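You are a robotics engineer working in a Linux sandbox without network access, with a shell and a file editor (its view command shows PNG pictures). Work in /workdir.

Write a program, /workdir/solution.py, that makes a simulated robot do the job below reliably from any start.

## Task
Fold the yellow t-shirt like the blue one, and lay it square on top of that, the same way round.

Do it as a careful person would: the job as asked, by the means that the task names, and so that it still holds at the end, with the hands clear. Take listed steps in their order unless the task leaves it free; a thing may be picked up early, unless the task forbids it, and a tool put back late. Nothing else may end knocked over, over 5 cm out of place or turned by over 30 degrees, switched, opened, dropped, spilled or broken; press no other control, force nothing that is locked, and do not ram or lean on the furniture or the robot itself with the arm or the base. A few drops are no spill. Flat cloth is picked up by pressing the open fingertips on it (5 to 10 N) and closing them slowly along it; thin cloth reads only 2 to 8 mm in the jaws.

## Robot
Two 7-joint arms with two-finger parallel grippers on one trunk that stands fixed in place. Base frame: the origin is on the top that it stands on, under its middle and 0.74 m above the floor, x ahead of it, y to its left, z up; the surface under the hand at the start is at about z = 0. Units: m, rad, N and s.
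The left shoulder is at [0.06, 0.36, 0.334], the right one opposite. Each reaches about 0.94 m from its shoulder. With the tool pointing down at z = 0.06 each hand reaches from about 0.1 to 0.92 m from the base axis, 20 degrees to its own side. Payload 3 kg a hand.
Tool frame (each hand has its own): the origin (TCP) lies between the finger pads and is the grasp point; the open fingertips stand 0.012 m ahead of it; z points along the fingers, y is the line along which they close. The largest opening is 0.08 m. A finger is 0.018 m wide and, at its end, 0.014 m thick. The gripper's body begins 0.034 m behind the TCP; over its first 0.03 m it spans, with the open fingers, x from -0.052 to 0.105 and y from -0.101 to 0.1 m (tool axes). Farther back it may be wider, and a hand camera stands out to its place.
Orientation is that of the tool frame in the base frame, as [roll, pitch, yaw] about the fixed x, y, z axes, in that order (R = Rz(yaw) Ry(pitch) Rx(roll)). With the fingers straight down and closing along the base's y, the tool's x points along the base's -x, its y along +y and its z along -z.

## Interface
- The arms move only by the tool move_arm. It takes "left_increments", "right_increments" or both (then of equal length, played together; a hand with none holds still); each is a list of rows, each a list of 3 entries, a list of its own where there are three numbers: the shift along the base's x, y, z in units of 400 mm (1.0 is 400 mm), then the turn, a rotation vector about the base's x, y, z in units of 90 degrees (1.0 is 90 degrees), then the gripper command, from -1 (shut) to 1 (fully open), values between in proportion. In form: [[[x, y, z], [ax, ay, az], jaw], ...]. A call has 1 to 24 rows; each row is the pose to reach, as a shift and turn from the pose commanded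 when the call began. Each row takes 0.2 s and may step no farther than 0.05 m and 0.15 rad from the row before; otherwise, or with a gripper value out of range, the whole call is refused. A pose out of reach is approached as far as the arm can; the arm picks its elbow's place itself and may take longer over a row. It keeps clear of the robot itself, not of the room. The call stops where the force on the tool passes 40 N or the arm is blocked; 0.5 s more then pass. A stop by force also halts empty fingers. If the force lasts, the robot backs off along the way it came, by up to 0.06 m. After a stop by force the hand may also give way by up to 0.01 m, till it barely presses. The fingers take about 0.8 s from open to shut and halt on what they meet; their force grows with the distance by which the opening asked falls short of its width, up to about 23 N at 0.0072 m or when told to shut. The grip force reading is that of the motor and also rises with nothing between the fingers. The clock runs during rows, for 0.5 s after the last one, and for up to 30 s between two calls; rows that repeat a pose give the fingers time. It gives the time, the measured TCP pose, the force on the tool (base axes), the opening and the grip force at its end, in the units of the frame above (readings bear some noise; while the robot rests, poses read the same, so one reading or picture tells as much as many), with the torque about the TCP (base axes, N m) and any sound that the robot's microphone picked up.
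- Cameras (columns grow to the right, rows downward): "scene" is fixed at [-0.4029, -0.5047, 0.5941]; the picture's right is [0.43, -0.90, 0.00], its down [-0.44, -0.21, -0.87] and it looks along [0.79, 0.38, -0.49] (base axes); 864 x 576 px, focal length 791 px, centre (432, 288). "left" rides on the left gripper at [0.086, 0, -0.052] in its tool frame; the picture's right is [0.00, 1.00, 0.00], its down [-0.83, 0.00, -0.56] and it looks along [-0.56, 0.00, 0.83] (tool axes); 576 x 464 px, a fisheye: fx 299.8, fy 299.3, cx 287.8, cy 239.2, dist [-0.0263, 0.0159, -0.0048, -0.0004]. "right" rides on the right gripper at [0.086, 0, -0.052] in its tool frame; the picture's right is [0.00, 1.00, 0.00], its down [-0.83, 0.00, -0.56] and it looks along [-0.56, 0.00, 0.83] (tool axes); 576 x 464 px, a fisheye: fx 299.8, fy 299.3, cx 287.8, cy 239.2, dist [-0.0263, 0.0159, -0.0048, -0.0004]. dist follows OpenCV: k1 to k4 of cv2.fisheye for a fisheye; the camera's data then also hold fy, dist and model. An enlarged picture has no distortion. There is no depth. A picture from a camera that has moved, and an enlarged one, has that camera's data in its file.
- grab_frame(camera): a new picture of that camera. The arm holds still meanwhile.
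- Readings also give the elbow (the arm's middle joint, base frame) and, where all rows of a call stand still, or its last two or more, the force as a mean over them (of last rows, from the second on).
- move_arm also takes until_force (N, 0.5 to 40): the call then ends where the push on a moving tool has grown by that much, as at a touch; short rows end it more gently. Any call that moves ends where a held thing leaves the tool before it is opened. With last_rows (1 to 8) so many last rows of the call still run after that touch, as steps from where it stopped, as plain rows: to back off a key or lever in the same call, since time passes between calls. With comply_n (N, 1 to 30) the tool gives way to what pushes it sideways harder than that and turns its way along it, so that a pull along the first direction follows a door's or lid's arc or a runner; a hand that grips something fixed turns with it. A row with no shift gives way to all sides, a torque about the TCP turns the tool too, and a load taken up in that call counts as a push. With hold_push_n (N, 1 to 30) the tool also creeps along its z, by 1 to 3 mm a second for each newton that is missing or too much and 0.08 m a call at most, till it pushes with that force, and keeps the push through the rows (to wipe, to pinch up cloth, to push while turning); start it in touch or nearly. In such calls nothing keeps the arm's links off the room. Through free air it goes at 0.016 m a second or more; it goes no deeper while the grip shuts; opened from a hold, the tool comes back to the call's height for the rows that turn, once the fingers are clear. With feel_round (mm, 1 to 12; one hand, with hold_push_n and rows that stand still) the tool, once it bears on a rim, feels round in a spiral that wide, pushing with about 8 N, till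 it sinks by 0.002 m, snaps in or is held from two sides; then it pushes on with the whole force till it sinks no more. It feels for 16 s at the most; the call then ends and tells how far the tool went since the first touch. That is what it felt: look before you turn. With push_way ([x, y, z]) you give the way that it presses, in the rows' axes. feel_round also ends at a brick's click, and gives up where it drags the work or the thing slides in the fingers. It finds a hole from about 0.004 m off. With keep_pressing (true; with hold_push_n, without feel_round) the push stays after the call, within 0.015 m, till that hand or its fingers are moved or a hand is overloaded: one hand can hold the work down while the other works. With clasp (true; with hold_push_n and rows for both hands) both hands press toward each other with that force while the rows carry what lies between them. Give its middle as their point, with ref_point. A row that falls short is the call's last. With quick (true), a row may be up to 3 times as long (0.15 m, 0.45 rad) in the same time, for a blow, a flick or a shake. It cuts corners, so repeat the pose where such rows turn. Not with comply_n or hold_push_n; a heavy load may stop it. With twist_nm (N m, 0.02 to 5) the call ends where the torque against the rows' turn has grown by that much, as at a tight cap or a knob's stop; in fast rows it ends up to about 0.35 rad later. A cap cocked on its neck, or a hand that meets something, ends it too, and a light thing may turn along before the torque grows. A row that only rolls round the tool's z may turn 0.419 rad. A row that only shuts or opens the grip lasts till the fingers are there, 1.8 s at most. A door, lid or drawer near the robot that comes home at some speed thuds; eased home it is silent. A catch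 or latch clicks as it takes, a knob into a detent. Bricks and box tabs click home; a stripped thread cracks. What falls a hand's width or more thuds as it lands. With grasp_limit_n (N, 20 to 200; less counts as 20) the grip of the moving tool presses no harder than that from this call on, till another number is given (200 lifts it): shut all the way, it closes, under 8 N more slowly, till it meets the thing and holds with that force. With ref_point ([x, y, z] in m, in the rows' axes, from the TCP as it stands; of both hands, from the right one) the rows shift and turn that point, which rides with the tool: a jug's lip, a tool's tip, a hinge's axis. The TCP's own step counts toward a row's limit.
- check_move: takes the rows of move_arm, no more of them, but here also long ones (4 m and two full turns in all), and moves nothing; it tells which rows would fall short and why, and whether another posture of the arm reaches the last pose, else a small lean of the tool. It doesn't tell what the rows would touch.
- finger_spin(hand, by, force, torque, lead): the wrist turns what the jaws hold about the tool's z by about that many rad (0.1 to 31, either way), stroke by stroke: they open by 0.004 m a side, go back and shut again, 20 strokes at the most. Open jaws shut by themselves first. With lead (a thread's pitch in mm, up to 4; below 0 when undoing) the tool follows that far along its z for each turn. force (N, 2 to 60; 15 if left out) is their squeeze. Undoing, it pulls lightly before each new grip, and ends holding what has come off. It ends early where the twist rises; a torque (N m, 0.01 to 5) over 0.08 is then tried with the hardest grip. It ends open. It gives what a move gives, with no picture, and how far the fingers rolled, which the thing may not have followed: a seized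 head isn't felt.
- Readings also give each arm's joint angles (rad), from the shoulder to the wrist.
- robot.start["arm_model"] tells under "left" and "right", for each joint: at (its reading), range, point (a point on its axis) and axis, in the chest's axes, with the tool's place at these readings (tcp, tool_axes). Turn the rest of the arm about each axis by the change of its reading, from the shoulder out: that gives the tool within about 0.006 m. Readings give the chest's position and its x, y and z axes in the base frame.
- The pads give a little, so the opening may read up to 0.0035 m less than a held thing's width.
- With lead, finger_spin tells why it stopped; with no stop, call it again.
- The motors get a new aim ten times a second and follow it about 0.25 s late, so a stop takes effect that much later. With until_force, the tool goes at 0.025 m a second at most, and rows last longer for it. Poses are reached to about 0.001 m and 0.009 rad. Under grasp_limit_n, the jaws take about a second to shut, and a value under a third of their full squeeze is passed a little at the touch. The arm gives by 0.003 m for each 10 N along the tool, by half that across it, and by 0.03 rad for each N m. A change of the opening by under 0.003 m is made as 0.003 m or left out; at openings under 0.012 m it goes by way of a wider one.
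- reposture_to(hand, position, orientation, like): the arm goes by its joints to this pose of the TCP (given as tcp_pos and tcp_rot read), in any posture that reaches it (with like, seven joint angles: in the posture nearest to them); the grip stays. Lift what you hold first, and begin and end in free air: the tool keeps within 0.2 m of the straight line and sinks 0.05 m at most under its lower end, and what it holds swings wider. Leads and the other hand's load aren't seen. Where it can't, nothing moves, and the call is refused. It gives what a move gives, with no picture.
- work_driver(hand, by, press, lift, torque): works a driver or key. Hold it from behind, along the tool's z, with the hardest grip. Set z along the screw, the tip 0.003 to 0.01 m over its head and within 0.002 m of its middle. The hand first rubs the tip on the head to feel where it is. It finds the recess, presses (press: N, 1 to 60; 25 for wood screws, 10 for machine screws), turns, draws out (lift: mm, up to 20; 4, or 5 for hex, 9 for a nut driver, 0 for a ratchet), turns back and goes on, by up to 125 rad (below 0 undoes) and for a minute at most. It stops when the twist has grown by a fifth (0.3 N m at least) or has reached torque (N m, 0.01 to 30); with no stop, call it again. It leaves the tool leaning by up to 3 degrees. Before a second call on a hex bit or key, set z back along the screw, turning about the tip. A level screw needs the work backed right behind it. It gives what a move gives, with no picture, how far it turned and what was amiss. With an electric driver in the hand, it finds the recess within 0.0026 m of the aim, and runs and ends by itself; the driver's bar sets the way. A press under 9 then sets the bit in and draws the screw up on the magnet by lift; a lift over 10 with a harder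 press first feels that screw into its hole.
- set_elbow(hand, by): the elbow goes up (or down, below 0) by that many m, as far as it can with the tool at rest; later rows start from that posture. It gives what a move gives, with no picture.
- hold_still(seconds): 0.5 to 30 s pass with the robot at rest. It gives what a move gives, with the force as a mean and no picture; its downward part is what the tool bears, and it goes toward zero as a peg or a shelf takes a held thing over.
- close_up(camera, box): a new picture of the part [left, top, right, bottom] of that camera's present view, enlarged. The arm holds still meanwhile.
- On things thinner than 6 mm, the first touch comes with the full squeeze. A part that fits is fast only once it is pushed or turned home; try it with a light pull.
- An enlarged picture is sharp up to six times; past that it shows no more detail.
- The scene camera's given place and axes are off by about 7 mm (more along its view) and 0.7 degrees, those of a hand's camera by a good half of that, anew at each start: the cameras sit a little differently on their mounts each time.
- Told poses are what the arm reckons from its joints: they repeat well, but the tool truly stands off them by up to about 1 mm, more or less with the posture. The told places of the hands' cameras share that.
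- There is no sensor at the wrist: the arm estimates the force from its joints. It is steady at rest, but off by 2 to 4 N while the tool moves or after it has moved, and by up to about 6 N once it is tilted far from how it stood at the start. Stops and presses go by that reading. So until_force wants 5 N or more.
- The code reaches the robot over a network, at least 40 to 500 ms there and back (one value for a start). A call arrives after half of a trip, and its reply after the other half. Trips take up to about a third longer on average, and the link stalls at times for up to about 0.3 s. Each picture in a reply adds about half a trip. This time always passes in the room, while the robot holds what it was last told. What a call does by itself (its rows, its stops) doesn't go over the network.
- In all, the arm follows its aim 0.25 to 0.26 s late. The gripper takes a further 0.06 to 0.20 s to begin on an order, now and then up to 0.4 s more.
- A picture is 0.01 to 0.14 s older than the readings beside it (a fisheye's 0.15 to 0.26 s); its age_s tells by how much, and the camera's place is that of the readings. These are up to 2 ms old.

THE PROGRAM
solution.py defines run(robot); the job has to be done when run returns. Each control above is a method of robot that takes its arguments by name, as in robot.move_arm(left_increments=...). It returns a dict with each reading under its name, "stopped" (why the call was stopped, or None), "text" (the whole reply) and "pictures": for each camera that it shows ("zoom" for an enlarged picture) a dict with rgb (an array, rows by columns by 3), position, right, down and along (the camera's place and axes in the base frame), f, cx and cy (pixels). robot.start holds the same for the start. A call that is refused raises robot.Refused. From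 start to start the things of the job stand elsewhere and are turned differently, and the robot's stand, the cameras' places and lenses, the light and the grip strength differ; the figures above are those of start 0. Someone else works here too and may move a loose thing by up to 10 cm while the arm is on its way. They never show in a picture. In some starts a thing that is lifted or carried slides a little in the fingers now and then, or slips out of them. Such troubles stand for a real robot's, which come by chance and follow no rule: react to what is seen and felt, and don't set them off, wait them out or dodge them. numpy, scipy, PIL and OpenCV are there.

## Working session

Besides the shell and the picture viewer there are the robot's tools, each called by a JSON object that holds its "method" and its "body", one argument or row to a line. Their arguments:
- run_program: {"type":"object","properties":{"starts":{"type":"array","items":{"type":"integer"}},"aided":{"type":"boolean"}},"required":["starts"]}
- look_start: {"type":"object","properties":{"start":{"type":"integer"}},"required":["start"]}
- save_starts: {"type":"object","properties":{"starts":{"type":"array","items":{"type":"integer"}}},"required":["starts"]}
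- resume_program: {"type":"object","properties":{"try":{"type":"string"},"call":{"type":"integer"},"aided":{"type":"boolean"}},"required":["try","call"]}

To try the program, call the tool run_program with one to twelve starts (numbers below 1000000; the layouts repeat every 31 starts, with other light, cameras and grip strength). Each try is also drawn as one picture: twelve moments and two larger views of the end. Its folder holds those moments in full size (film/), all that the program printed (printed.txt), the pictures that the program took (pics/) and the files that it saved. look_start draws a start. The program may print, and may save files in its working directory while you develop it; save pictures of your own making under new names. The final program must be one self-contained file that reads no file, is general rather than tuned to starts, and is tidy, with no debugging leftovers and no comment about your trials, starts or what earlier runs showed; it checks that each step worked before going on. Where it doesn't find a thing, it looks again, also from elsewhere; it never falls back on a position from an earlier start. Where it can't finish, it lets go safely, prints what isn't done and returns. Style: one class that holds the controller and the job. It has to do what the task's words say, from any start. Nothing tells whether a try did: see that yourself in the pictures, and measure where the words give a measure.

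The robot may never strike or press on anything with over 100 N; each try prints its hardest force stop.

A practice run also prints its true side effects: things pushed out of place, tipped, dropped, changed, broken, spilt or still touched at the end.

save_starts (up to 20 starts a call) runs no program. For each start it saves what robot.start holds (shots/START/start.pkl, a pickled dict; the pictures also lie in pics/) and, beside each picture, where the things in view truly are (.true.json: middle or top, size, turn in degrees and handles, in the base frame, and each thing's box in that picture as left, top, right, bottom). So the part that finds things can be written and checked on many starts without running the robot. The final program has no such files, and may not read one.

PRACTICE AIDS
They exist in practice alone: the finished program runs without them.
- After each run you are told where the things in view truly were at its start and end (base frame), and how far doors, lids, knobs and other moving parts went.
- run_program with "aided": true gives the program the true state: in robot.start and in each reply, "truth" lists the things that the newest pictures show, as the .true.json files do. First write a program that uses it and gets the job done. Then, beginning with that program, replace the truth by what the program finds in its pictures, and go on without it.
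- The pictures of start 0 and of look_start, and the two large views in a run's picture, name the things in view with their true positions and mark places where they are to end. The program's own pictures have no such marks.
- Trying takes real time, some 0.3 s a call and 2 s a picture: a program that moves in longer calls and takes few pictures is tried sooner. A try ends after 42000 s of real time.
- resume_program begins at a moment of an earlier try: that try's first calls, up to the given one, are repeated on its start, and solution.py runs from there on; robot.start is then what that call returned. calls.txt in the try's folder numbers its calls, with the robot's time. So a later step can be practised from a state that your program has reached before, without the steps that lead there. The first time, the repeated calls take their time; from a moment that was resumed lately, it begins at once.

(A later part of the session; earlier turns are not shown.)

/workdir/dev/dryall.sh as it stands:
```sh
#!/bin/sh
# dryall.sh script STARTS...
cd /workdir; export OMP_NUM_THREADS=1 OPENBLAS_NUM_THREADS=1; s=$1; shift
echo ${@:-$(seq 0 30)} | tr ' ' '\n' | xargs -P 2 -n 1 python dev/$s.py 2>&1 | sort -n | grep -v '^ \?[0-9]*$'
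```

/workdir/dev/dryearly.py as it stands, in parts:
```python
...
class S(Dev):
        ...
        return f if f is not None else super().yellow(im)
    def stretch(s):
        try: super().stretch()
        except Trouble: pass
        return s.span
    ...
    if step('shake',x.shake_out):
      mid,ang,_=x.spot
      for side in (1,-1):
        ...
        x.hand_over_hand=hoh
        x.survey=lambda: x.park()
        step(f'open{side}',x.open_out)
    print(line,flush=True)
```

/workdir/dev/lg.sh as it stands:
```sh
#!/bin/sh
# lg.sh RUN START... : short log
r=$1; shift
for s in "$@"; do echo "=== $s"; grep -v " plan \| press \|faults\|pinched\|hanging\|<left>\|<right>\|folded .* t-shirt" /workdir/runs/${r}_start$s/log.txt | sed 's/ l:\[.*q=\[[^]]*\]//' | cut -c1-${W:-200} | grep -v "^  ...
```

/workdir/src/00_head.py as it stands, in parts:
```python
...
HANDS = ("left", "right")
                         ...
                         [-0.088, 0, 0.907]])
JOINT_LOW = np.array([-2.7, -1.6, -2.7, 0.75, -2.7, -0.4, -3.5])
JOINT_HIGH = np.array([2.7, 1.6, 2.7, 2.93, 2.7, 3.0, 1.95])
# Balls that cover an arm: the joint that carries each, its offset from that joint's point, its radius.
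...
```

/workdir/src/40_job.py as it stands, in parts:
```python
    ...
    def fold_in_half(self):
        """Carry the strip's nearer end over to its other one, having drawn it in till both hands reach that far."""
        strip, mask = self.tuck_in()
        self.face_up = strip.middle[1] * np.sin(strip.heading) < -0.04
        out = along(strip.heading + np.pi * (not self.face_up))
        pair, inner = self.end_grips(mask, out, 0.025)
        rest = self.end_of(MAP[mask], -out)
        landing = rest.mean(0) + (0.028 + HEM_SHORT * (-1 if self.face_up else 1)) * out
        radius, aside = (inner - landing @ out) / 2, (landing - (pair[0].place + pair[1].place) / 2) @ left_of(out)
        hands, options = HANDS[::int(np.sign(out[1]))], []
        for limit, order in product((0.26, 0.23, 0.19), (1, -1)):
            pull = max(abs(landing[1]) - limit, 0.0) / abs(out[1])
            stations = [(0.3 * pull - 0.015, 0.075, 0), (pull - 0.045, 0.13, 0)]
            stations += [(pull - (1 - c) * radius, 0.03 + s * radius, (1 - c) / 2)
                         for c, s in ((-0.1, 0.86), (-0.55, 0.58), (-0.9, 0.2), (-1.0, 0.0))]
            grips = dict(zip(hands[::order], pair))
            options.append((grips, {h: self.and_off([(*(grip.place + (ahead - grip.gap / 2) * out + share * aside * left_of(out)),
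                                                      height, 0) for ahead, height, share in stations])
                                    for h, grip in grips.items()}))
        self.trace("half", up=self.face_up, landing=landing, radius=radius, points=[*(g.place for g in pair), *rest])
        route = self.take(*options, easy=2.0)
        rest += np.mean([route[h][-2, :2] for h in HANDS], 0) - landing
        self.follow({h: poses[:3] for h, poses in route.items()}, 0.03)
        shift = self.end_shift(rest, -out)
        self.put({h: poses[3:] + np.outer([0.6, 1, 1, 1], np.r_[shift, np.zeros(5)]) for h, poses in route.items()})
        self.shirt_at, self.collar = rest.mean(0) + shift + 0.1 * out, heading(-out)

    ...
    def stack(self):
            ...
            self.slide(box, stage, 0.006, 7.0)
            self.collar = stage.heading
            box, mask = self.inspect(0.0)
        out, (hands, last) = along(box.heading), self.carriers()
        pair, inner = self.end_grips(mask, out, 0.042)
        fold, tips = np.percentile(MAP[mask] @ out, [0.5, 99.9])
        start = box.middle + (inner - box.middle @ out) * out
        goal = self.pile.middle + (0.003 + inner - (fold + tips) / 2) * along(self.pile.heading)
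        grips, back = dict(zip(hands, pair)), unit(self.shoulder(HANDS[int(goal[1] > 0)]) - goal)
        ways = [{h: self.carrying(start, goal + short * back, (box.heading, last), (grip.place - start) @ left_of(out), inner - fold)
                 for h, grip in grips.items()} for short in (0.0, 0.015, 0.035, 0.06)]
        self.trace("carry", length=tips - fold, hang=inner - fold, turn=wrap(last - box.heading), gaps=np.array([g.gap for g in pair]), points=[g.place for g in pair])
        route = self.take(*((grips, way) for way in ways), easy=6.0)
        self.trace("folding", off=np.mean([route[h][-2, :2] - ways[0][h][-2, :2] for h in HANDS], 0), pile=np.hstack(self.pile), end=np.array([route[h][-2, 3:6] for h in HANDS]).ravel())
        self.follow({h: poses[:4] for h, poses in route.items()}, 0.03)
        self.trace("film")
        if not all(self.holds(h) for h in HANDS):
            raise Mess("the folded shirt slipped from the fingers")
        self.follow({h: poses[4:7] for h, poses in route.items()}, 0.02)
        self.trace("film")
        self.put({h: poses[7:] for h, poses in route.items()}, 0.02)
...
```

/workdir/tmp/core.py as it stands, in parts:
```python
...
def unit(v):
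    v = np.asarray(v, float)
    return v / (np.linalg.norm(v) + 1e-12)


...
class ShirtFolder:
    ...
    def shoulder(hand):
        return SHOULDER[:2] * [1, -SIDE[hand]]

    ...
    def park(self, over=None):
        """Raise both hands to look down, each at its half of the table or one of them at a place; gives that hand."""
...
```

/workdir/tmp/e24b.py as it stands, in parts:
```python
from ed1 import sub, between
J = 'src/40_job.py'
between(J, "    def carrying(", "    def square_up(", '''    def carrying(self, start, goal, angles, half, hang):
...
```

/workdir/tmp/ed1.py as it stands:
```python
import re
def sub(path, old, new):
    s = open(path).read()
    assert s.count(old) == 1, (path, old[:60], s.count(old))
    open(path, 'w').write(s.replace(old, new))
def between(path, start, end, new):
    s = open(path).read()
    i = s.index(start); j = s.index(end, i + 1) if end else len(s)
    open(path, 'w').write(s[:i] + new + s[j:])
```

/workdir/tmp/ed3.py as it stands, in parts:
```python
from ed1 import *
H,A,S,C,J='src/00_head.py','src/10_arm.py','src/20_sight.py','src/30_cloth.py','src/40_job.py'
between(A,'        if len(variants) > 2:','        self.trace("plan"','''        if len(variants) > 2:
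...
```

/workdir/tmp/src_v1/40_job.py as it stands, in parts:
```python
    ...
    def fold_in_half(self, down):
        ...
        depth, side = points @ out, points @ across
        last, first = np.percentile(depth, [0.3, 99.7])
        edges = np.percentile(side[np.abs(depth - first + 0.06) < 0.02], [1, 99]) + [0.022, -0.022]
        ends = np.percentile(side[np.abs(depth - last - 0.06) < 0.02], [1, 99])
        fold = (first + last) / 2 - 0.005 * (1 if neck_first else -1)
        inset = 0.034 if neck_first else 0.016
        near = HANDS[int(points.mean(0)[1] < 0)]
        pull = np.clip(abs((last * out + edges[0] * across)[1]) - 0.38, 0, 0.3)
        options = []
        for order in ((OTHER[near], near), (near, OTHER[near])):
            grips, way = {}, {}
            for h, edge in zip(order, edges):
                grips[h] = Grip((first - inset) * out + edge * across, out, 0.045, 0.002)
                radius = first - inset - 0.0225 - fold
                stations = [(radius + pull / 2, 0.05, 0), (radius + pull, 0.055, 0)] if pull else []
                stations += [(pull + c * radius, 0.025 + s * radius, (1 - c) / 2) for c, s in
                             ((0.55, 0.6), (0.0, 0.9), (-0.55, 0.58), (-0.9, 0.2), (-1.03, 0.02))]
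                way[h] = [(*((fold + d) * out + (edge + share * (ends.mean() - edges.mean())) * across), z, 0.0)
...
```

```bash
cd /workdir && cat > tmp/e30.py <<'EOF'
from ed1 import *
sub('src/40_job.py','''        hands, options = HANDS[::int(np.sign(out[1]))], []
''','''        options = []
''')
sub('src/40_job.py','grips = dict(zip(hands[::order], pair))','grips = dict(zip(HANDS[::order], pair))')
sub('src/40_job.py','for short in (0.0, 0.015, 0.035, 0.06)]','for short in (0.0, 0.02, 0.04, 0.06, 0.08)]')
sub('src/40_job.py','easy=6.0)','easy=2.5)')
sub('src/00_head.py','JOINT_LOW = np.array([-2.7, -1.6, -2.7, 0.75','JOINT_LOW = np.array([-2.7, -1.6, -2.0, 0.75')
sub('src/00_head.py','JOINT_HIGH = np.array([2.7, 1.6, 2.7, 2.93','JOINT_HIGH = np.array([2.7, 1.6, 2.0, 2.93')
sub('dev/dryearly.py','''    def stretch(s):
        try: super().stretch()''','''    def stretch(s,limit):
        try: super().stretch(limit)''')
sub('dev/dryearly.py','mid,ang,_=x.spot','mid,ang=x.spot')
sub('dev/dryearly.py',"        x.survey=lambda: x.park()\n","        x.survey=lambda: x.park()\n        x.fit_slanting=lambda m,f=S.fit_slanting: f(x,m)._replace(error=0.005)\n")
EOF
PYTHONPATH=tmp python tmp/e30.py && dev/build.sh dev/e12.py && time (ONLY=half,stack NECK=1 dev/dryall.sh dryall > tmp/dry1.txt); cut -c1-420 tmp/dry1.txt; python tmp/t2.py | head -40
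```

```text
 0 spot [ 0.26 -0.27] 0.05 | half 0.0 7.3 cost 7.3 worst 5 tilt 0.68 noway 0 3s up=True at [ 0.35 -0.18] | stack 0.1 0.0 0.0 st[0.03, 0.36, -0.16, -0.12, 1.4] 0.1 0.1 st[0.0, 0.36, -0.16, -0.11, 0.0] 13.5 off 0.060 end [-4.7, 0.5, 0.2, 1.7, -0.2, 0.0] c [106.9, 40.9, 29.4, 13.5, 40.2] cost 13.5 worst 4 tilt 0.56 noway 0 62s
 1 spot [ 0.23 -0.32] 0.10 | half 0.0 9.1 cost 9.1 worst 3 tilt 0.75 noway 0 22s up=True at [ 0.31 -0.18] | stack 0.1 0.0 0.0 st[0.06, 0.37, -0.12, -1.67, -0.2] 0.1 0.1 st[0.04, 0.37, -0.12, -1.67, 0.0] 4.4 off 0.000 end [-1.4, 0.3, -0.4, 1.7, -0.2, 0.0] c [4.4] cost 4.4 worst 2 tilt 0.66 noway 0 5s
 2 spot [ 0.21 -0.35] 0.10 | half 6.7 cost 6.7 worst 4 tilt 0.79 noway 0 2s up=True at [ 0.29 -0.18] | stack 0.1 0.0 0.0 st[0.06, 0.35, -0.0, -2.07, -0.6] 0.1 0.1 st[0.03, 0.35, 0.0, -2.07, 0.0] 4.5 off 0.020 end [-2.1, -0.4, -0.4, 1.1, -0.2, 0.2] c [34.1, 4.5] cost 4.5 worst 3 tilt 0.63 noway 0 21s
 3 spot [ 0.22 -0.33] 0.10 | half 0.0 6.5 cost 6.5 worst 4 tilt 0.68 noway 0 2s up=True at [ 0.3  -0.18] | stack 0.1 0.0 0.0 st[0.06, 0.37, -0.14, -1.67, -0.2] 0.1 0.1 st[0.04, 0.37, -0.14, -1.67, 0.0] 2.5 off 0.000 end [-1.7, 0.1, -0.3, 1.5, -0.1, -0.0] c [2.5] cost 2.5 worst 2 tilt 0.62 noway 0 4s
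 4 spot [ 0.22 -0.33] 0.10 | half 0.0 6.8 cost 6.8 worst 4 tilt 0.76 noway 0 2s up=True at [ 0.3  -0.18] | stack 0.1 0.0 0.0 st[0.05, 0.36, -0.04, -1.87, -0.4] 0.1 0.1 st[0.03, 0.36, -0.04, -1.87, 0.0] 8.7 off 0.000 end [-1.1, 0.5, -0.5, 1.9, -0.3, -0.1] c [8.7] cost 8.7 worst 7 tilt 0.58 noway 0 7s
 5 spot [ 0.21 -0.35] 0.10 | half 6.9 cost 6.9 worst 4 tilt 0.82 noway 0 10s up=True at [ 0.28 -0.15] | stack 0.1 0.0 0.0 st[0.05, 0.36, -0.03, -1.87, -0.4] 0.1 0.1 st[0.03, 0.36, -0.03, -1.87, 0.0] 9.6 off 0.000 end [-1.8, -0.3, -0.6, -1.7, 0.4, -0.1] c [9.6] cost 9.6 worst 7 tilt 0.62 noway 0 6s
 6 spot [0.26 0.3 ] -0.00 | half 5.3 cost 5.3 worst 2 tilt 0.66 noway 0 2s up=False at [0.36 0.2 ] | stack 0.1 0.0 0.0 st[0.03, 0.45, 0.02, -3.11, 1.6] 0.1 0.0 st[0.0, 0.44, 0.02, -3.11, 0.0] 5.1 off 0.000 end [-1.0, -0.2, -0.1, 2.2, -0.0, 0.1] c [5.1] cost 5.1 worst 4 tilt 0.54 noway 0 6s
 7 spot [ 0.21 -0.35] 0.10 | half 6.6 cost 6.6 worst 4 tilt 0.72 noway 0 2s up=True at [ 0.29 -0.18] | stack 0.1 0.0 0.0 st[0.05, 0.36, -0.04, -1.87, -0.4] 0.1 0.1 st[0.03, 0.36, -0.04, -1.87, 0.0] 8.5 off 0.000 end [-1.5, -0.1, -0.6, -1.5, 0.4, 0.0] c [8.5] cost 8.5 worst 6 tilt 0.61 noway 0 4s
 8 spot [ 0.22 -0.33] 0.10 | half 0.0 6.2 cost 6.2 worst 3 tilt 0.70 noway 0 3s up=True at [ 0.3  -0.18] | stack 0.1 0.0 0.0 st[0.06, 0.37, -0.14, -1.67, -0.2] 0.1 0.1 st[0.04, 0.37, -0.14, -1.67, 0.0] 9.5 off 0.000 end [-1.5, 0.1, -0.5, -1.2, 0.7, -0.0] c [9.5] cost 9.5 worst 7 tilt 0.67 noway 0 7s
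 9 spot [ 0.21 -0.35] 0.10 | half 7.6 cost 7.6 worst 6 tilt 0.85 noway 0 22s up=True at [ 0.28 -0.11] | stack 0.1 0.0 0.0 st[0.04, 0.34, 0.01, -2.07, -0.6] 0.1 0.0 st[0.02, 0.34, 0.01, -2.07, 0.0] 6.6 off 0.000 end [-1.4, -0.2, -0.5, -1.4, 0.4, 0.0] c [6.6] cost 6.6 worst 3 tilt 0.52 noway 0 4s
10 spot [ 0.26 -0.06] -0.00 | half 0.0 7.2 cost 7.2 worst 9 tilt 0.69 noway 0 9s up=True at [ 0.36 -0.15] | stack 0.5 0.0 0.0 st[0.03, 0.37, -0.15, -0.17, 1.4] 0.1 0.1 st[0.0, 0.37, -0.15, -0.17, 0.0] 0.0 cost 0.5 worst 2 tilt 0.32 noway 2 132s FAIL no clear way for the arms
11 spot [ 0.26 -0.06] -0.00 | half 0.0 7.4 cost 7.4 worst 8 tilt 0.64 noway 0 3s up=True at [ 0.36 -0.15] | stack 0.9 0.0 0.0 st[0.03, 0.39, -0.13, -0.37, 1.2] 0.1 0.1 st[0.0, 0.39, -0.13, -0.36, 0.0] 4.4 off 0.000 end [-2.1, -0.3, 0.3, 1.0, 0.0, 0.1] c [4.4] cost 4.4 worst 4 tilt 0.43 noway 0 5s
12 spot [ 0.26 -0.08] 0.05 | half 0.0 7.3 cost 7.3 worst 9 tilt 0.61 noway 0 5s up=True at [ 0.36 -0.16] | stack 0.3 0.0 0.0 st[0.03, 0.37, -0.16, -0.12, 1.4] 0.1 0.1 st[0.01, 0.37, -0.16, -0.12, 0.0] 3.9 off 0.020 end [-1.0, -0.2, -0.0, 2.1, -0.2, 0.0] c [14.7, 3.9] cost 3.9 worst 2 tilt 0.64 noway 0 16s
13 spot [0.24 0.26] -0.20 | half 0.0 7.4 cost 7.4 worst 3 tilt 0.86 noway 0 3s up=False at [0.32 0.2 ] | stack 0.1 0.0 0.0 st[0.03, 0.43, -0.0, 2.97, 1.6] 0.1 0.1 st[0.0, 0.43, -0.0, 2.97, 0.0] 3.5 off 0.020 end [-1.7, -0.1, -0.0, 1.5, -0.1, 0.2] c [10.0, 3.5] cost 3.5 worst 2 tilt 0.52 noway 0 11s
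14 spot [0.26 0.3 ] -0.00 | half 5.0 cost 5.0 worst 2 tilt 0.66 noway 0 3s up=False at [0.36 0.2 ] | stack 0.1 0.0 0.0 st[0.03, 0.45, 0.02, -3.11, 1.6] 0.1 0.0 st[0.0, 0.44, 0.02, -3.11, 0.0] 2.8 off 0.000 end [-1.4, -0.2, -0.0, 1.7, 0.0, 0.1] c [2.8] cost 2.8 worst 3 tilt 0.47 noway 0 6s
15 spot [ 0.22 -0.33] 0.10 | half 0.0 6.3 cost 6.3 worst 4 tilt 0.70 noway 0 2s up=True at [ 0.3  -0.18] | stack 0.1 0.0 0.0 st[0.06, 0.37, -0.08, -1.87, -0.4] 0.1 0.1 st[0.04, 0.37, -0.08, -1.87, 0.0] 3.1 off 0.000 end [-2.0, -0.2, -0.5, 1.2, -0.0, -0.0] c [3.1] cost 3.1 worst 2 tilt 0.54 noway 0 5s
16 spot [ 0.22 -0.33] 0.10 | half 0.0 3.5 cost 3.5 worst 3 tilt 0.44 noway 0 19s up=True at [ 0.29 -0.11] | stack 0.1 0.0 st[0.04, 0.34, 0.03, -2.07, -0.6] 0.1 0.1 st[0.02, 0.34, 0.03, -2.07, 0.0] 2.4 off 0.000 end [-1.6, -0.2, -0.5, 1.6, -0.0, -0.0] c [2.4] cost 2.4 worst 3 tilt 0.52 noway 0 4s
17 spot [ 0.22 -0.33] 0.10 | half 0.0 6.4 cost 6.4 worst 4 tilt 0.73 noway 0 2s up=True at [ 0.3  -0.18] | stack 0.1 0.0 0.0 st[0.04, 0.34, 0.04, -2.07, -0.6] 0.1 0.0 st[0.02, 0.34, 0.04, -2.07, 0.0] 11.2 off 0.000 end [-1.5, -0.3, -0.6, -1.2, 0.5, -0.2] c [11.2, 13.8, 18.0, 13.4, 14.5] cost 11.2 worst 7 tilt 0.64 noway 0 52s
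18 spot [ 0.22 -0.33] 0.10 | half 0.0 6.3 cost 6.3 worst 4 tilt 0.69 noway 0 2s up=True at [ 0.3  -0.18] | stack 0.1 0.0 0.0 st[0.05, 0.37, -0.04, -1.87, -0.4] 0.1 0.1 st[0.03, 0.37, -0.04, -1.87, 0.0] 3.9 off 0.000 end [-1.5, 0.1, -0.5, 1.7, -0.2, 0.0] c [3.9] cost 3.9 worst 3 tilt 0.55 noway 0 5s
19 spot [0.21 0.36] -0.00 | half 0.0 7.0 cost 7.0 worst 6 tilt 0.68 noway 0 4s up=False at [0.31 0.2 ] | stack 0.3 0.0 0.0 st[0.03, 0.46, 0.02, -3.1, 1.6] 0.1 0.1 st[0.0, 0.46, 0.02, -3.1, 0.0] 5.7 off 0.000 end [-1.1, -0.2, -0.1, 2.0, -0.0, 0.2] c [5.7] cost 5.7 worst 4 tilt 0.63 noway 0 7s
20 spot [0.26 0.08] -0.05 | half 0.0 7.7 cost 7.7 worst 5 tilt 0.66 noway 0 5s up=False at [0.36 0.19] | stack 0.9 0.0 0.0 st[0.03, 0.46, 0.03, 3.12, 1.6] 0.1 0.0 st[0.0, 0.46, 0.03, 3.12, 0.0] 13.3 off 0.020 end [-4.4, 0.4, 0.1, 1.8, -0.4, 0.2] c [37.8, 13.3, 46.2, 62.0, 76.6] cost 13.3 worst 5 tilt 1.25 noway 0 71s
21 spot [ 0.22 -0.33] 0.10 | half 0.0 6.4 cost 6.4 worst 4 tilt 0.68 noway 0 2s up=True at [ 0.3  -0.18] | stack 0.1 0.0 0.0 st[0.06, 0.36, -0.1, -1.67, -0.2] 0.1 0.1 st[0.04, 0.36, -0.1, -1.67, 0.0] 9.3 off 0.060 end [-1.5, 0.3, -0.6, 1.5, -0.2, 0.2] c [13.4, 24.0, 16.1, 9.3] cost 9.3 worst 8 tilt 0.56 noway 0 38s
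22 spot [ 0.21 -0.35] 0.10 | half 6.4 cost 6.4 worst 4 tilt 0.62 noway 0 3s up=True at [ 0.29 -0.18] | stack 0.3 0.0 0.0 st[0.05, 0.36, -0.04, -1.87, -0.4] 0.1 0.1 st[0.03, 0.36, -0.04, -1.87, 0.0] 9.7 off 0.040 end [-1.7, 0.5, -0.6, 1.5, -0.4, -0.0] c [16.7, 10.3, 9.7] cost 9.7 worst 8 tilt 0.70 noway 0 36s
23 spot [ 0.22 -0.33] 0.10 | half 0.0 6.2 cost 6.2 worst 4 tilt 0.62 noway 0 4s up=True at [ 0.3  -0.18] | stack 0.2 0.0 0.0 st[0.07, 0.37, -0.12, -1.67, -0.2] 0.1 0.1 st[0.05, 0.37, -0.12, -1.67, 0.0] 7.9 off 0.020 end [-2.1, -0.0, -0.6, 1.1, -0.2, 0.0] c [10.0, 7.9] cost 7.9 worst 9 tilt 0.61 noway 0 15s
24 spot [ 0.22 -0.33] 0.10 | half 0.0 6.7 cost 6.7 worst 4 tilt 0.79 noway 0 2s up=True at [ 0.3  -0.18] | stack 0.1 0.0 0.0 st[0.05, 0.37, -0.1, -1.67, -0.2] 0.1 0.1 st[0.03, 0.37, -0.1, -1.67, 0.0] 7.6 off 0.000 end [-1.0, 0.5, -0.3, 2.2, -0.6, 0.1] c [7.6] cost 7.6 worst 5 tilt 0.63 noway 0 5s
25 spot [ 0.18 -0.37] 0.10 | half 7.0 cost 7.0 worst 4 tilt 0.67 noway 0 28s up=True at [ 0.25 -0.11] | stack 0.1 0.0 0.0 st[0.08, 0.34, -0.11, -1.47, 0.0] 0.1 0.1 st[0.06, 0.34, -0.11, -1.47, 0.0] 14.5 off 0.080 end [-2.1, -0.2, -0.6, -1.8, 0.7, -0.3] c [16.8, 18.6, 15.5, 17.2, 14.5] cost 14.5 worst 6 tilt 0.70 noway 0 53s
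26 spot [0.26 0.08] -0.05 | half 0.0 4.7 cost 4.7 worst 6 tilt 0.64 noway 0 6s up=False at [0.36 0.19] | stack 0.1 0.0 st[0.03, 0.46, 0.03, 3.12, 1.6] 0.1 0.0 st[0.0, 0.46, 0.03, 3.12, 0.0] 6.3 off 0.000 end [-1.2, -0.2, -0.3, 1.9, 0.1, 0.0] c [6.3] cost 6.3 worst 9 tilt 0.29 noway 0 13s
27 spot [ 0.22 -0.33] 0.10 | half 0.0 7.1 cost 7.1 worst 5 tilt 0.70 noway 0 3s up=True at [ 0.3  -0.18] | stack 0.1 0.0 0.0 st[0.06, 0.36, -0.08, -1.67, -0.2] 0.1 0.1 st[0.04, 0.36, -0.08, -1.67, 0.0] 9.0 off 0.020 end [-1.6, 0.4, -0.5, 1.5, -0.3, -0.1] c [10.1, 9.0] cost 9.0 worst 11 tilt 0.66 noway 0 28s
28 spot [ 0.26 -0.06] -0.00 | half 0.0 5.2 cost 5.2 worst 6 tilt 0.79 noway 0 4s up=True at [ 0.36 -0.15] | stack 0.3 0.0 0.0 st[0.03, 0.39, -0.13, -0.37, 1.2] 0.1 0.1 st[0.0, 0.39, -0.13, -0.36, 0.0] 9.0 off 0.020 end [-1.8, -0.7, 0.3, -1.8, 0.3, -0.0] c [17.3, 9.0] cost 9.0 worst 2 tilt 0.71 noway 0 21s
29 spot [ 0.22 -0.33] 0.10 | half 0.0 7.1 cost 7.1 worst 5 tilt 0.76 noway 0 2s up=True at [ 0.3  -0.18] | stack 0.1 0.0 0.0 st[0.07, 0.39, -0.18, -1.67, -0.2] 0.1 0.1 st[0.06, 0.39, -0.18, -1.67, 0.0] 4.3 off 0.000 end [-2.1, -0.1, -0.4, 1.0, -0.2, 0.1] c [4.3] cost 4.3 worst 5 tilt 0.56 noway 0 7s
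30 spot [ 0.22 -0.33] 0.10 | half 0.0 6.3 cost 6.3 worst 3 tilt 0.73 noway 0 2s up=True at [ 0.3  -0.18] | stack 0.1 0.0 0.0 st[0.04, 0.34, 0.02, -2.07, -0.6] 0.1 0.0 st[0.02, 0.34, 0.02, -2.07, 0.0] 7.8 off 0.000 end [-1.4, -0.2, -0.5, -1.2, 0.5, -0.2] c [7.8] cost 7.8 worst 4 tilt 0.54 noway 0 6s
0 table [ 0.652 -0.928  0.478] front 0.652 pile [ 0.223 -0.6  ] head 0.07 shirt [ 0.245 -0.144] reach [0.89  0.913]
1 table [ 0.52  -0.826  0.562] front 1.0 pile [0.277 0.133] head -3.00 shirt [ 0.264 -0.123] reach [0.55  0.414]
2 table [ 0.508 -0.73   0.678] front 1.0 pile [0.299 0.301] head 2.61 shirt [ 0.249 -0.098] reach [0.611 0.659]
3 table [ 0.512 -0.826  0.572] front 1.0 pile [0.336 0.116] head 3.07 shirt [ 0.239 -0.147] reach [0.547 0.434]
4 table [ 0.51  -0.724  0.672] front 1.0 pile [0.299 0.245] head -2.75 shirt [ 0.208 -0.091] reach [0.688 0.514]
5 table [ 0.508 -0.728  0.68 ] front 1.0 pile [0.307 0.239] head 3.00 shirt [ 0.295 -0.063] reach [0.613 0.551]
6 table [ 0.658 -0.618  0.78 ] front 0.658 pile [ 0.207 -0.15 ] head 0.61 shirt [0.169 0.093] reach [0.511 0.426]
7 table [ 0.506 -0.724  0.672] front 1.0 pile [0.33  0.235] head -3.05 shirt [ 0.243 -0.141] reach [0.656 0.53 ]
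8 table [ 0.51 -0.83  0.58] front 1.0 pile [0.26  0.117] head -2.92 shirt [ 0.23  -0.124] reach [0.538 0.389]
9 table [ 0.506 -0.73   0.672] front 1.0 pile [0.357 0.291] head -3.01 shirt [ 0.228 -0.108] reach [0.723 0.589]
10 table [ 0.658 -0.928  0.482] front 0.658 pile [ 0.155 -0.591] head 0.04 shirt [ 0.223 -0.138] reach [0.876 0.891]
11 table [ 0.652 -0.912  0.488] front 0.652 pile [ 0.293 -0.458] head -0.54 shirt [ 0.137 -0.135] reach [0.712 0.89 ]
12 table [ 0.66  -0.924  0.484] front 0.66 pile [ 0.317 -0.505] head 0.56 shirt [ 0.178 -0.151] reach [0.866 0.8  ]
13 table [ 0.664 -0.718  0.674] front 0.664 pile [ 0.302 -0.22 ] head -0.13 shirt [0.218 0.058] reach [0.505 0.633]
14 table [ 0.662 -0.622  0.782] front 0.662 pile [ 0.279 -0.239] head 0.17 shirt [0.181 0.103] reach [0.547 0.595]
15 table [ 0.516 -0.738  0.664] front 1.0 pile [0.292 0.211] head 2.80 shirt [ 0.265 -0.056] reach [0.555 0.542]
16 table [ 0.51  -0.726  0.67 ] front 1.0 pile [0.321 0.323] head 3.14 shirt [ 0.24  -0.124] reach [0.71  0.621]
17 table [ 0.51  -0.728  0.662] front 1.0 pile [0.316 0.308] head -2.95 shirt [ 0.284 -0.096] reach [0.722 0.589]
18 table [ 0.514 -0.822  0.572] front 1.0 pile [0.346 0.227] head -3.01 shirt [ 0.283 -0.195] reach [0.665 0.525]
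19 table [ 0.604 -0.564  0.828] front 0.604 pile [ 0.193 -0.15 ] head 0.46 shirt [0.177 0.119] reach [0.489 0.436]
20 table [ 0.66  -0.82   0.574] front 0.66 pile [ 0.254 -0.5  ] head 0.31 shirt [ 0.169 -0.058] reach [0.821 0.799]
21 table [ 0.512 -0.832  0.566] front 1.0 pile [0.217 0.157] head 3.09 shirt [ 0.235 -0.152] reach [0.507 0.444]
22 table [ 0.506 -0.828  0.578] front 1.0 pile [0.278 0.235] head 3.04 shirt [ 0.261 -0.123] reach [0.599 0.536]
23 table [ 0.51  -0.832  0.568] front 1.0 pile [0.247 0.168] head 2.70 shirt [ 0.29  -0.177] reach [0.48  0.507]
24 table [ 0.516 -0.732  0.674] front 1.0 pile [0.305 0.183] head -2.59 shirt [ 0.217 -0.1  ] reach [0.659 0.455]
25 table [ 0.47  -0.876  0.528] front 1.0 pile [0.221 0.167] head 2.61 shirt [ 0.266 -0.192] reach [0.456 0.517]
26 table [ 0.66  -0.712  0.676] front 0.66 pile [ 0.315 -0.33 ] head 0.31 shirt [0.203 0.041] reach [0.66  0.671]
27 table [ 0.512 -0.826  0.566] front 1.0 pile [0.277 0.176] head 3.09 shirt [ 0.236 -0.114] reach [0.557 0.473]
28 table [ 0.658 -0.914  0.478] front 0.658 pile [ 0.283 -0.539] head -0.23 shirt [ 0.192 -0.143] reach [0.806 0.918]
29 table [ 0.512 -0.822  0.57 ] front 1.0 pile [0.232 0.071] head 2.59 shirt [ 0.228 -0.145] reach [0.42  0.424]
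30 table [ 0.512 -0.73   0.668] front 1.0 pile [0.355 0.297] head -2.96 shirt [ 0.261 -0.035] reach [0.733 0.591]
real	7m23.467s
user	12m48.705s
sys	0m18.475s
```

```bash
cd /workdir && cat > tmp/e31.py <<'EOF'
from ed1 import *
sub('src/40_job.py','''        grips, back = dict(zip(hands, pair)), unit(self.shoulder(HANDS[int(goal[1] > 0)]) - goal)
''','''        grips, arm = dict(zip(hands, pair)), goal - self.shoulder(HANDS[int(goal[1] > 0)])
        back = -unit(arm) if np.linalg.norm(arm) > 0.8 else np.array([1.0, 0.0])
''')
sub('src/40_job.py','easy=2.5)','easy=3.6)')
EOF
PYTHONPATH=tmp python tmp/e31.py && dev/build.sh dev/e12.py && time (dev/dryall.sh dryearly 3 13 12 25 | cut -c1-300; NECK=-1 dev/dryall.sh dryall 3 5 9 24 13 12 | cut -c1-520)
```

```text
 3 | shake cost 0.8 worst 3 noway 0 2s | open1 cost 1.4 worst 4 noway 0 4s | open-1 cost 0.4 worst 1 noway 0 5s
12 | shake cost 1.7 worst 3 noway 0 2s | open1 cost 2.9 worst 3 noway 0 3s | open-1 cost 2.0 worst 1 noway 0 3s
13 | shake cost 0.9 worst 2 noway 0 1s | open1 cost 1.2 worst 1 noway 0 5s | open-1 cost 1.7 worst 2 noway 0 4s
25 | shake cost 0.1 worst 1 noway 0 2s | open1 cost 0.6 worst 1 noway 0 4s | open-1 cost 0.5 worst 1 noway 0 4s
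 3 spot [ 0.21 -0.36] -0.00 | half 0.1 6.6 cost 6.6 worst 4 tilt 0.66 noway 0 2s up=False at [ 0.31 -0.2 ] | stack 0.2 0.0 0.0 st[0.03, 0.37, -0.14, -0.18, 1.4] 0.1 0.1 st[0.0, 0.37, -0.14, -0.18, 0.0] 1.1 off 0.000 end [-1.7, 0.1, -0.3, 1.5, -0.2, 0.0] c [1.1] cost 1.1 worst 1 tilt 0.66 noway 0 4s
 5 spot [ 0.21 -0.36] -0.05 | half 0.1 6.8 cost 6.8 worst 7 tilt 0.61 noway 0 2s up=False at [ 0.31 -0.2 ] | stack 0.1 0.0 0.0 st[0.03, 0.36, -0.1, -0.23, 1.4] 0.1 0.1 st[0.0, 0.36, -0.1, -0.23, 0.0] 4.8 off 0.000 end [-1.9, -0.3, -0.5, 1.4, -0.2, -0.0] c [4.8] cost 4.8 worst 6 tilt 0.61 noway 0 4s
 9 spot [ 0.21 -0.36] -0.05 | half 0.1 6.7 cost 6.7 worst 3 tilt 0.61 noway 0 2s up=False at [ 0.31 -0.2 ] | stack 0.1 0.0 0.0 st[0.03, 0.34, -0.12, -0.03, 1.6] 0.1 0.1 st[0.0, 0.34, -0.12, -0.03, 0.0] 2.8 off 0.000 end [-1.5, -0.1, -0.5, 1.7, -0.2, -0.0] c [2.8] cost 2.8 worst 1 tilt 0.68 noway 0 3s
12 spot [ 0.26 -0.08] 0.05 | half 0.3 6.4 cost 6.4 worst 3 tilt 0.64 noway 0 5s up=False at [ 0.36 -0.19] | stack 0.7 0.0 0.0 st[0.03, 0.44, 0.01, -2.92, -1.4] 0.1 0.1 st[0.0, 0.44, 0.01, -2.93, 0.0] 2.9 off 0.000 end [-0.8, -0.4, 0.0, 2.1, -0.2, 0.0] c [2.9] cost 2.9 worst 2 tilt 1.21 noway 0 5s
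13 spot [0.25 0.27] -0.15 | half 0.1 6.6 cost 6.6 worst 3 tilt 0.79 noway 0 2s up=True at [0.33 0.18] | stack 0.1 0.0 0.0 st[0.03, 0.38, 0.16, 0.22, -1.2] 0.1 0.1 st[0.0, 0.38, 0.16, 0.22, 0.0] 4.7 off 0.000 end [-1.7, -0.3, -0.0, 1.4, -0.2, 0.2] c [4.7] cost 4.7 worst 4 tilt 0.60 noway 0 4s
24 spot [ 0.21 -0.36] -0.00 | half 0.1 6.1 cost 6.1 worst 3 tilt 0.64 noway 0 2s up=False at [ 0.31 -0.2 ] | stack 0.1 0.0 0.0 st[0.03, 0.34, -0.12, 0.02, 1.6] 0.1 0.1 st[0.0, 0.34, -0.12, 0.02, 0.0] 2.6 off 0.000 end [-1.0, 0.4, -0.4, 2.1, -0.3, -0.0] c [2.6] cost 2.6 worst 2 tilt 0.66 noway 0 5s
real	0m54.967s
user	1m36.950s
sys	0m1.796s
```

```bash
cd /workdir && cp -r src tmp/src_024
```

```text
(no output)
```

{"method": "run_program", "body": {
  "starts": [3,5,9,24,13,12],
  "aided": true
}}

```text
start 3: the program ran to its end; ended at 419 s after 172 calls; force stops 0; side effects: none; picture: runs/024_start3/film.png
truly, at the start (base frame, m): yellow t-shirt middle [0.235, -0.148, 0.022], its own corners (two of the hem, then the upper outer ends) [[0.278, -0.113, 0.003], [0.232, -0.155, 0.002], [0.188, -0.097, 0.001], [0.306, -0.249, 0.002]], the middle of its top edge [0.199, -0.194, 0.002], 22% lying open; folded blue t-shirt middle [0.332, 0.112, 0.031], turned 86.0 degrees; folded white t-shirt middle [0.323, 0.113, 0.01], turned 83.0 degrees
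truly, at the end (base frame, m): yellow t-shirt middle [0.338, 0.111, 0.055], its own corners (two of the hem, then the upper outer ends) [[0.243, 0.064, 0.047], [0.245, 0.168, 0.053], [0.293, 0.174, 0.053], [0.339, 0.13, 0.048]], the middle of its top edge [0.239, 0.124, 0.049], 27% lying open
Done: the yellow shirt lies folded on the blue one.

start 5: the program ran to its end; ended at 311 s after 133 calls; force stops 0; side effects: none; picture: runs/024_start5/film.png
truly, at the start (base frame, m): yellow t-shirt middle [0.292, -0.061, 0.022], its own corners (two of the hem, then the upper outer ends) [[0.336, -0.028, 0.003], [0.289, -0.068, 0.002], [0.246, -0.008, 0.001], [0.36, -0.164, 0.002]], the middle of its top edge [0.255, -0.106, 0.002], 22% lying open; folded blue t-shirt middle [0.314, 0.233, 0.031], turned 82.0 degrees; folded white t-shirt middle [0.304, 0.237, 0.01], turned 79.0 degrees
truly, at the end (base frame, m): yellow t-shirt middle [0.378, -0.22, 0.014], its own corners (two of the hem, then the upper outer ends) [[0.346, -0.327, 0.026], [0.45, -0.287, 0.036], [0.462, -0.219, 0.023], [0.414, -0.274, 0.007]], the middle of its top edge [0.388, -0.335, 0.002], 29% lying open

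start 9: the program ran to its end; ended at 511 s after 198 calls; force stops 0; side effects: none; picture: runs/024_start9/film.png
truly, at the start (base frame, m): yellow t-shirt middle [0.228, -0.099, 0.022], its own corners (two of the hem, then the upper outer ends) [[0.277, -0.073, 0.003], [0.224, -0.105, 0.002], [0.192, -0.038, 0.001], [0.277, -0.212, 0.002]], the middle of its top edge [0.184, -0.136, 0.002], 22% lying open; folded blue t-shirt middle [0.356, 0.288, 0.031], turned 97.0 degrees; folded white t-shirt middle [0.344, 0.278, 0.01], turned 95.0 degrees
truly, at the end (base frame, m): yellow t-shirt middle [0.243, -0.127, 0.017], its own corners (two of the hem, then the upper outer ends) [[0.301, -0.295, 0.011], [0.183, -0.285, 0.018], [0.301, -0.148, 0.022], [0.312, -0.035, 0.001]], the middle of its top edge [0.291, -0.109, 0.046], 33% lying open

start 24: the program ran to its end; ended at 317 s after 130 calls; force stops 1, the hardest at 48 N; side effects: none; picture: runs/024_start24/film.png
truly, at the start (base frame, m): yellow t-shirt middle [0.208, -0.097, 0.022], its own corners (two of the hem, then the upper outer ends) [[0.245, -0.056, 0.003], [0.207, -0.104, 0.002], [0.153, -0.054, 0.001], [0.295, -0.185, 0.002]], the middle of its top edge [0.181, -0.148, 0.002], 21% lying open
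truly, at the end (base frame, m): yellow t-shirt middle [0.338, -0.163, 0.017], its own corners (two of the hem, then the upper outer ends) [[0.352, -0.074, 0.076], [0.361, -0.184, 0.029], [0.387, -0.244, 0.023], [0.352, -0.235, 0.006]], the middle of its top edge [0.314, -0.313, 0.002], 32% lying open

start 13: the program ran to its end; ended at 357 s after 147 calls; force stops 0; side effects: none; picture: runs/024_start13/film.png
truly, at the start (base frame, m): yellow t-shirt middle [0.222, 0.056, 0.022], its own corners (two of the hem, then the upper outer ends) [[0.185, 0.015, 0.003], [0.223, 0.063, 0.002], [0.277, 0.013, 0.001], [0.135, 0.143, 0.001]], the middle of its top edge [0.249, 0.107, 0.002], 22% lying open; wooden peg middle [0.516, 0.54, 0.012], turned -87.0 degrees; wooden peg middle [0.54, 0.54, 0.012], turned 88.0 degrees; peg tin middle [0.54, 0.54, 0.018], turned -90.0 degrees; wooden peg middle [0.563, 0.54, 0.012], turned -92.0 degrees; folded blue t-shirt middle [0.301, -0.221, 0.031], turned -98.0 degrees; folded white t-shirt middle [0.311, -0.224, 0.01], turned -101.0 degrees
truly, at the end (base frame, m): yellow t-shirt middle [0.279, -0.209, 0.054], its own corners (two of the hem, then the upper outer ends) [[0.397, -0.164, 0.046], [0.37, -0.29, 0.051], [0.263, -0.254, 0.047], [0.241, -0.171, 0.047]], the middle of its top edge [0.388, -0.232, 0.049], 30% lying open
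Done: the yellow shirt lies folded on the blue one.

start 12: the program ran to its end; ended at 400 s after 160 calls; force stops 0; side effects: none; picture: runs/024_start12/film.png
truly, at the start (base frame, m): yellow t-shirt middle [0.18, -0.157, 0.022], its own corners (two of the hem, then the upper outer ends) [[0.124, -0.16, 0.003], [0.186, -0.153, 0.002], [0.188, -0.227, 0.001], [0.181, -0.034, 0.002]], the middle of its top edge [0.235, -0.141, 0.002], 22% lying open; folded blue t-shirt middle [0.317, -0.504, 0.031], turned -59.0 degrees; folded white t-shirt middle [0.323, -0.499, 0.01], turned -62.0 degrees
truly, at the end (base frame, m): yellow t-shirt middle [0.313, -0.514, 0.055], its own corners (two of the hem, then the upper outer ends) [[0.364, -0.388, 0.057], [0.422, -0.496, 0.056], [0.298, -0.501, 0.047], [0.339, -0.555, 0.059]], the middle of its top edge [0.416, -0.487, 0.061], 27% lying open
Done: the yellow shirt lies folded on the blue one.
```

```bash
cd /workdir; W=230 dev/lg.sh 024 3 13 12
```

```text
=== 3
   3.6     5 survey table=[ 0.512 -0.828  0.57 ] walls=[-0.213  1.    -0.848  0.59 ] pile=[0.335 0.115 3.068 0.204 0.171] shirt=[ 0.238 -0.147]
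  27.2   152 state length=0.374
  54.8   562 state length=0.5
  78.2   784 state span=0.528
  92.6   887 survey table=[ 0.512 -0.826  0.57 ] walls=[-0.213  1.    -0.846  0.59 ] pile=[0.337 0.115 3.067 0.204 0.171] shirt=[ 0.34  -0.341]
  92.6   890 slanting shape=[ 0.442  0.168  0.091 -0.228 -0.084  1.126 -0.09   0.281] error=0.005
 131.5  1111 state span=0.396
 146.7  1183 lie shape=[0.1   0.164 0.156 0.122 0.404 0.437 0.103 0.481] error=0.005 front=0.369
 177.2  1347 state span=0.395
 192.5  1415 lie shape=[ 0.095  0.105  0.167  0.16   0.425  0.439 -0.029  0.491] error=0.003 front=0.921
 220.0  1563 state span=0.394
 234.1  1667 lie shape=[0.098 0.111 0.157 0.131 0.428 0.442 0.002 0.557] error=0.003 front=0.294
 260.3  1784 strip box=[ 0.324 -0.371 -1.584  0.426  0.194] over=0.019
 287.8  1954 strip box=[ 0.325 -0.371 -1.581  0.425  0.194] over=0.019
 309.0  2036 strip box=[ 0.324 -0.371 -1.588  0.425  0.194] over=0.006
 309.0  2036 half up=False landing=[ 0.319 -0.545] radius=0.182
 333.7  2118 hem shift=[-0.015 -0.018] spans=[0.158 0.154]
 333.7  2121 hem shift=[-0.025 -0.024] spans=[0.178 0.154]
 348.9  2179 survey table=[ 0.512 -0.826  0.57 ] walls=[-0.213  1.    -0.846  0.59 ] pile=[0.335 0.116 3.067 0.204 0.171] shirt=[ 0.312 -0.201]
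 355.1  2186 packet box=[ 0.313 -0.203 -1.637  0.216  0.201] front=0.165 offset=[0.018 0.018] over=0.009 fill=1.006
 355.1  2186 stages best=[ 0.029  0.358 -0.163 -0.037  1.6  ]
 374.0  2271 packet box=[ 0.36  -0.162 -0.094  0.215  0.201] front=0.243 offset=[ 0.002 -0.001] over=0.011 fill=1.006
 374.0  2271 stages best=[ 0.006  0.36  -0.162 -0.094  0.   ]
 374.0  2271 carry length=0.224 hang=0.169 turn=0.04 gaps=[0.052 0.05 ]
 393.4  2379 folding off=[0. 0.] pile=[0.337 0.113 3.088 0.206 0.17 ] end=[-1.635  0.04  -0.296  1.517 -0.055  0.   ]
 397.9  2428 <scene> cross -0.002 [[0.44, 0.049, 0.26], [0.442, 0.16, 0.265], [0.438, 0.167, 0.228], [0.445, 0.12, 0.176]] neck [0.455, 0.115, 0.258] open 0.09 top 0.279 
 397.9  2428 state film
 401.1  2459 <scene> cross -0.001 [[0.347, 0.054, 0.148], [0.35, 0.164, 0.156], [0.345, 0.171, 0.116], [0.366, 0.125, 0.072]] neck [0.362, 0.118, 0.147] open 0.18 top 0.167 
 401.1  2459 state film
 415.5  2570 packet box=[0.329 0.106 3.088 0.197 0.201] front=0.892 offset=[0.002 0.009] over=0.004 fill=1.011
 415.5  2570 square shift=[0.007 0.007] turn=-0.001
=== 13
   2.4     4 survey table=[ 0.664 -0.718  0.674] walls=[-0.2    0.664 -0.738  0.694] pile=[ 0.301 -0.221 -0.136  0.203  0.169] shirt=[0.216 0.057]
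  27.5   181 state length=0.366
  50.8   457 state length=0.5
  73.3   744 STOP stopped in row 4 (right hand): the force on the tool changed by as much as was asked; the commanded pose now lies on the row's line, as far 
  73.3   744 state span=0.475
  93.4   929 survey table=[ 0.664 -0.718  0.674] walls=[-0.2    0.664 -0.738  0.694] pile=[ 0.302 -0.22  -0.133  0.203  0.169] shirt=[0.374 0.285]
  96.2   933 slanting shape=[ 0.43   0.106  0.    -0.135  0.227  0.941  0.24   0.31 ] error=0.008
 128.1  1150 state span=0.392
 140.8  1221 lie shape=[0.112 0.131 0.15  0.116 0.426 0.433 0.012 0.852] error=0.004 front=0.37
 167.7  1374 state span=0.394
 180.5  1449 lie shape=[ 0.094  0.095  0.163  0.163  0.419  0.443 -0.014  0.984] error=0.003 front=0.921
 207.3  1598 state span=0.394
 219.4  1679 lie shape=[0.099 0.118 0.151 0.142 0.432 0.436 0.002 0.99 ] error=0.004 front=0.24
 247.7  1804 strip box=[ 0.359  0.241 -1.738  0.421  0.19 ] over=0.011
 247.7  1804 half up=True landing=[0.389 0.432] radius=0.186
 270.0  1877 hem shift=[-0.015  0.01 ] spans=[0.167 0.16 ]
 270.0  1881 hem shift=[-0.01   0.014] spans=[0.163 0.16 ]
 287.6  1942 survey table=[ 0.664 -0.718  0.676] walls=[-0.2    0.664 -0.738  0.696] pile=[ 0.301 -0.22  -0.131  0.203  0.169] shirt=[0.341 0.189]
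 294.2  1949 packet box=[0.343 0.191 1.413 0.202 0.204] front=0.893 offset=[-0.003  0.004] over=0.006 fill=1.008
 294.2  1949 stages best=[ 0.027  0.373  0.131  0.213 -1.2  ]
 311.1  2020 packet box=[0.373 0.137 0.313 0.204 0.204] front=0.603 offset=[-0.003  0.005] over=0.006 fill=1.009
 311.1  2020 stages best=[0.015 0.373 0.137 0.313 0.   ]
 311.1  2020 carry length=0.208 hang=0.156 turn=-0.439 gaps=[0.056 0.05 ]
 328.2  2089 folding off=[0. 0.] pile=[ 0.302 -0.22  -0.126  0.204  0.168] end=[-1.697 -0.13   0.     1.468 -0.034  0.236]
 334.7  2161 <scene> cross 0.0 [[0.215, -0.148, 0.24], [0.199, -0.268, 0.25], [0.195, -0.269, 0.164], [0.209, -0.176, 0.115]] neck [0.209, -0.208, 0.27] open 0.09 top 0.274 
 334.7  2161 state film
 338.2  2197 <scene> cross 0.001 [[0.302, -0.16, 0.133], [0.286, -0.279, 0.148], [0.249, -0.258, 0.051], [0.215, -0.172, 0.047]] neck [0.303, -0.219, 0.164] open 0.22 top 0.168 
 338.2  2197 state film
 353.1  2285 packet box=[ 0.292 -0.211 -0.185  0.202  0.21 ] front=0.487 offset=[-0.01   0.002] over=0.006 fill=1.014
 353.1  2285 square shift=[ 0.009 -0.009] turn=0.059
=== 12
   3.2     4 survey table=[ 0.66  -0.924  0.484] walls=[-0.2    0.66  -0.944  0.504] pile=[ 0.316 -0.505  0.552  0.205  0.169] shirt=[ 0.178 -0.15 ]
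  10.0    10 short ['left hand out of reach, approached as far as the arm can: row 10 (row 10: the arm would meet the other arm; short by 0.005 m and 0.0 rad)']
  10.0    10 state TROUBLE shake_out a hand fell short of its way
  22.4    20 survey table=[ 0.66  -0.924  0.48 ] walls=[-0.2    0.66  -0.944  0.5  ] pile=[ 0.317 -0.505  0.555  0.205  0.169] shirt=[ 0.179 -0.15 ]
  49.5   255 state length=0.328
  71.0  1073 state length=0.5
  98.8  1356 STOP stopped in row 6 (right hand): the force on the tool changed by as much as was asked; the commanded pose now lies on the row's line, as far 
  98.8  1356 state span=0.503
 112.1  1463 survey table=[ 0.66  -0.924  0.48 ] walls=[-0.2    0.66  -0.944  0.5  ] pile=[ 0.317 -0.505  0.555  0.205  0.169] shirt=[0.439 0.039]
 117.8  1469 slanting shape=[ 0.423  0.166  0.091 -0.214 -0.098  1.168 -0.114  0.284] error=0.004
 156.5  1702 state span=0.395
 170.9  1799 lie shape=[0.104 0.149 0.151 0.073 0.378 0.424 0.067 0.574] error=0.009 front=0.334
 198.3  1923 state span=0.393
 217.1  2003 lie shape=[ 0.098  0.1    0.168  0.169  0.42   0.443 -0.008  0.614] error=0.004 front=0.844
 245.7  2145 state span=0.393
 259.1  2211 lie shape=[ 0.097  0.133  0.149  0.136  0.432  0.441 -0.059  0.87 ] error=0.003 front=0.335
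 288.0  2311 strip box=[ 0.365 -0.096 -1.559  0.424  0.192] over=0.005
 288.0  2311 half up=False landing=[ 0.37  -0.274] radius=0.182
 309.9  2379 hem shift=[-0.006 -0.017] spans=[0.137 0.132]
 309.9  2381 hem shift=[-0.019 -0.017] spans=[0.151 0.132]
 324.8  2430 survey table=[ 0.66  -0.924  0.48 ] walls=[-0.2    0.66  -0.944  0.5  ] pile=[ 0.317 -0.505  0.556  0.205  0.169] shirt=[ 0.363 -0.205]
 332.1  2436 packet box=[ 0.362 -0.206 -1.585  0.207  0.2  ] front=0.173 offset=[-0.018  0.002] over=0.013 fill=1.009
 332.1  2436 stages best=[ 0.031  0.422 -0.006 -2.785 -1.2  ]
 351.5  2517 packet box=[ 0.424 -0.001 -2.744  0.213  0.198] front=0.188 offset=[-0.015  0.005] over=0.011 fill=1.013
 351.5  2517 stages best=[ 0.004  0.424 -0.001 -2.744  0.   ]
 351.5  2517 carry length=0.224 hang=0.172 turn=0.147 gaps=[0.058 0.05 ]
 371.6  2593 folding off=[0. 0.] pile=[ 0.316 -0.506  0.545  0.204  0.169] end=[-1.001 -0.305 -0.13   2.117 -0.12   0.033]
 379.6  2682 <scene> cross -0.002 [[0.187, -0.493, 0.28], [0.25, -0.605, 0.281], [0.222, -0.543, 0.182], [0.246, -0.61, 0.199]] neck [0.233, -0.599, 0.273] open 0.08 top 0.287 
 379.6  2682 state film
 383.8  2732 state film
 396.5  2793 packet box=[ 0.322 -0.503  0.577  0.2    0.192] front=0.276 offset=[-0.006 -0.005] over=0.012 fill=1.016
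 396.5  2793 square shift=[-0.005 -0.003] turn=-0.032
```

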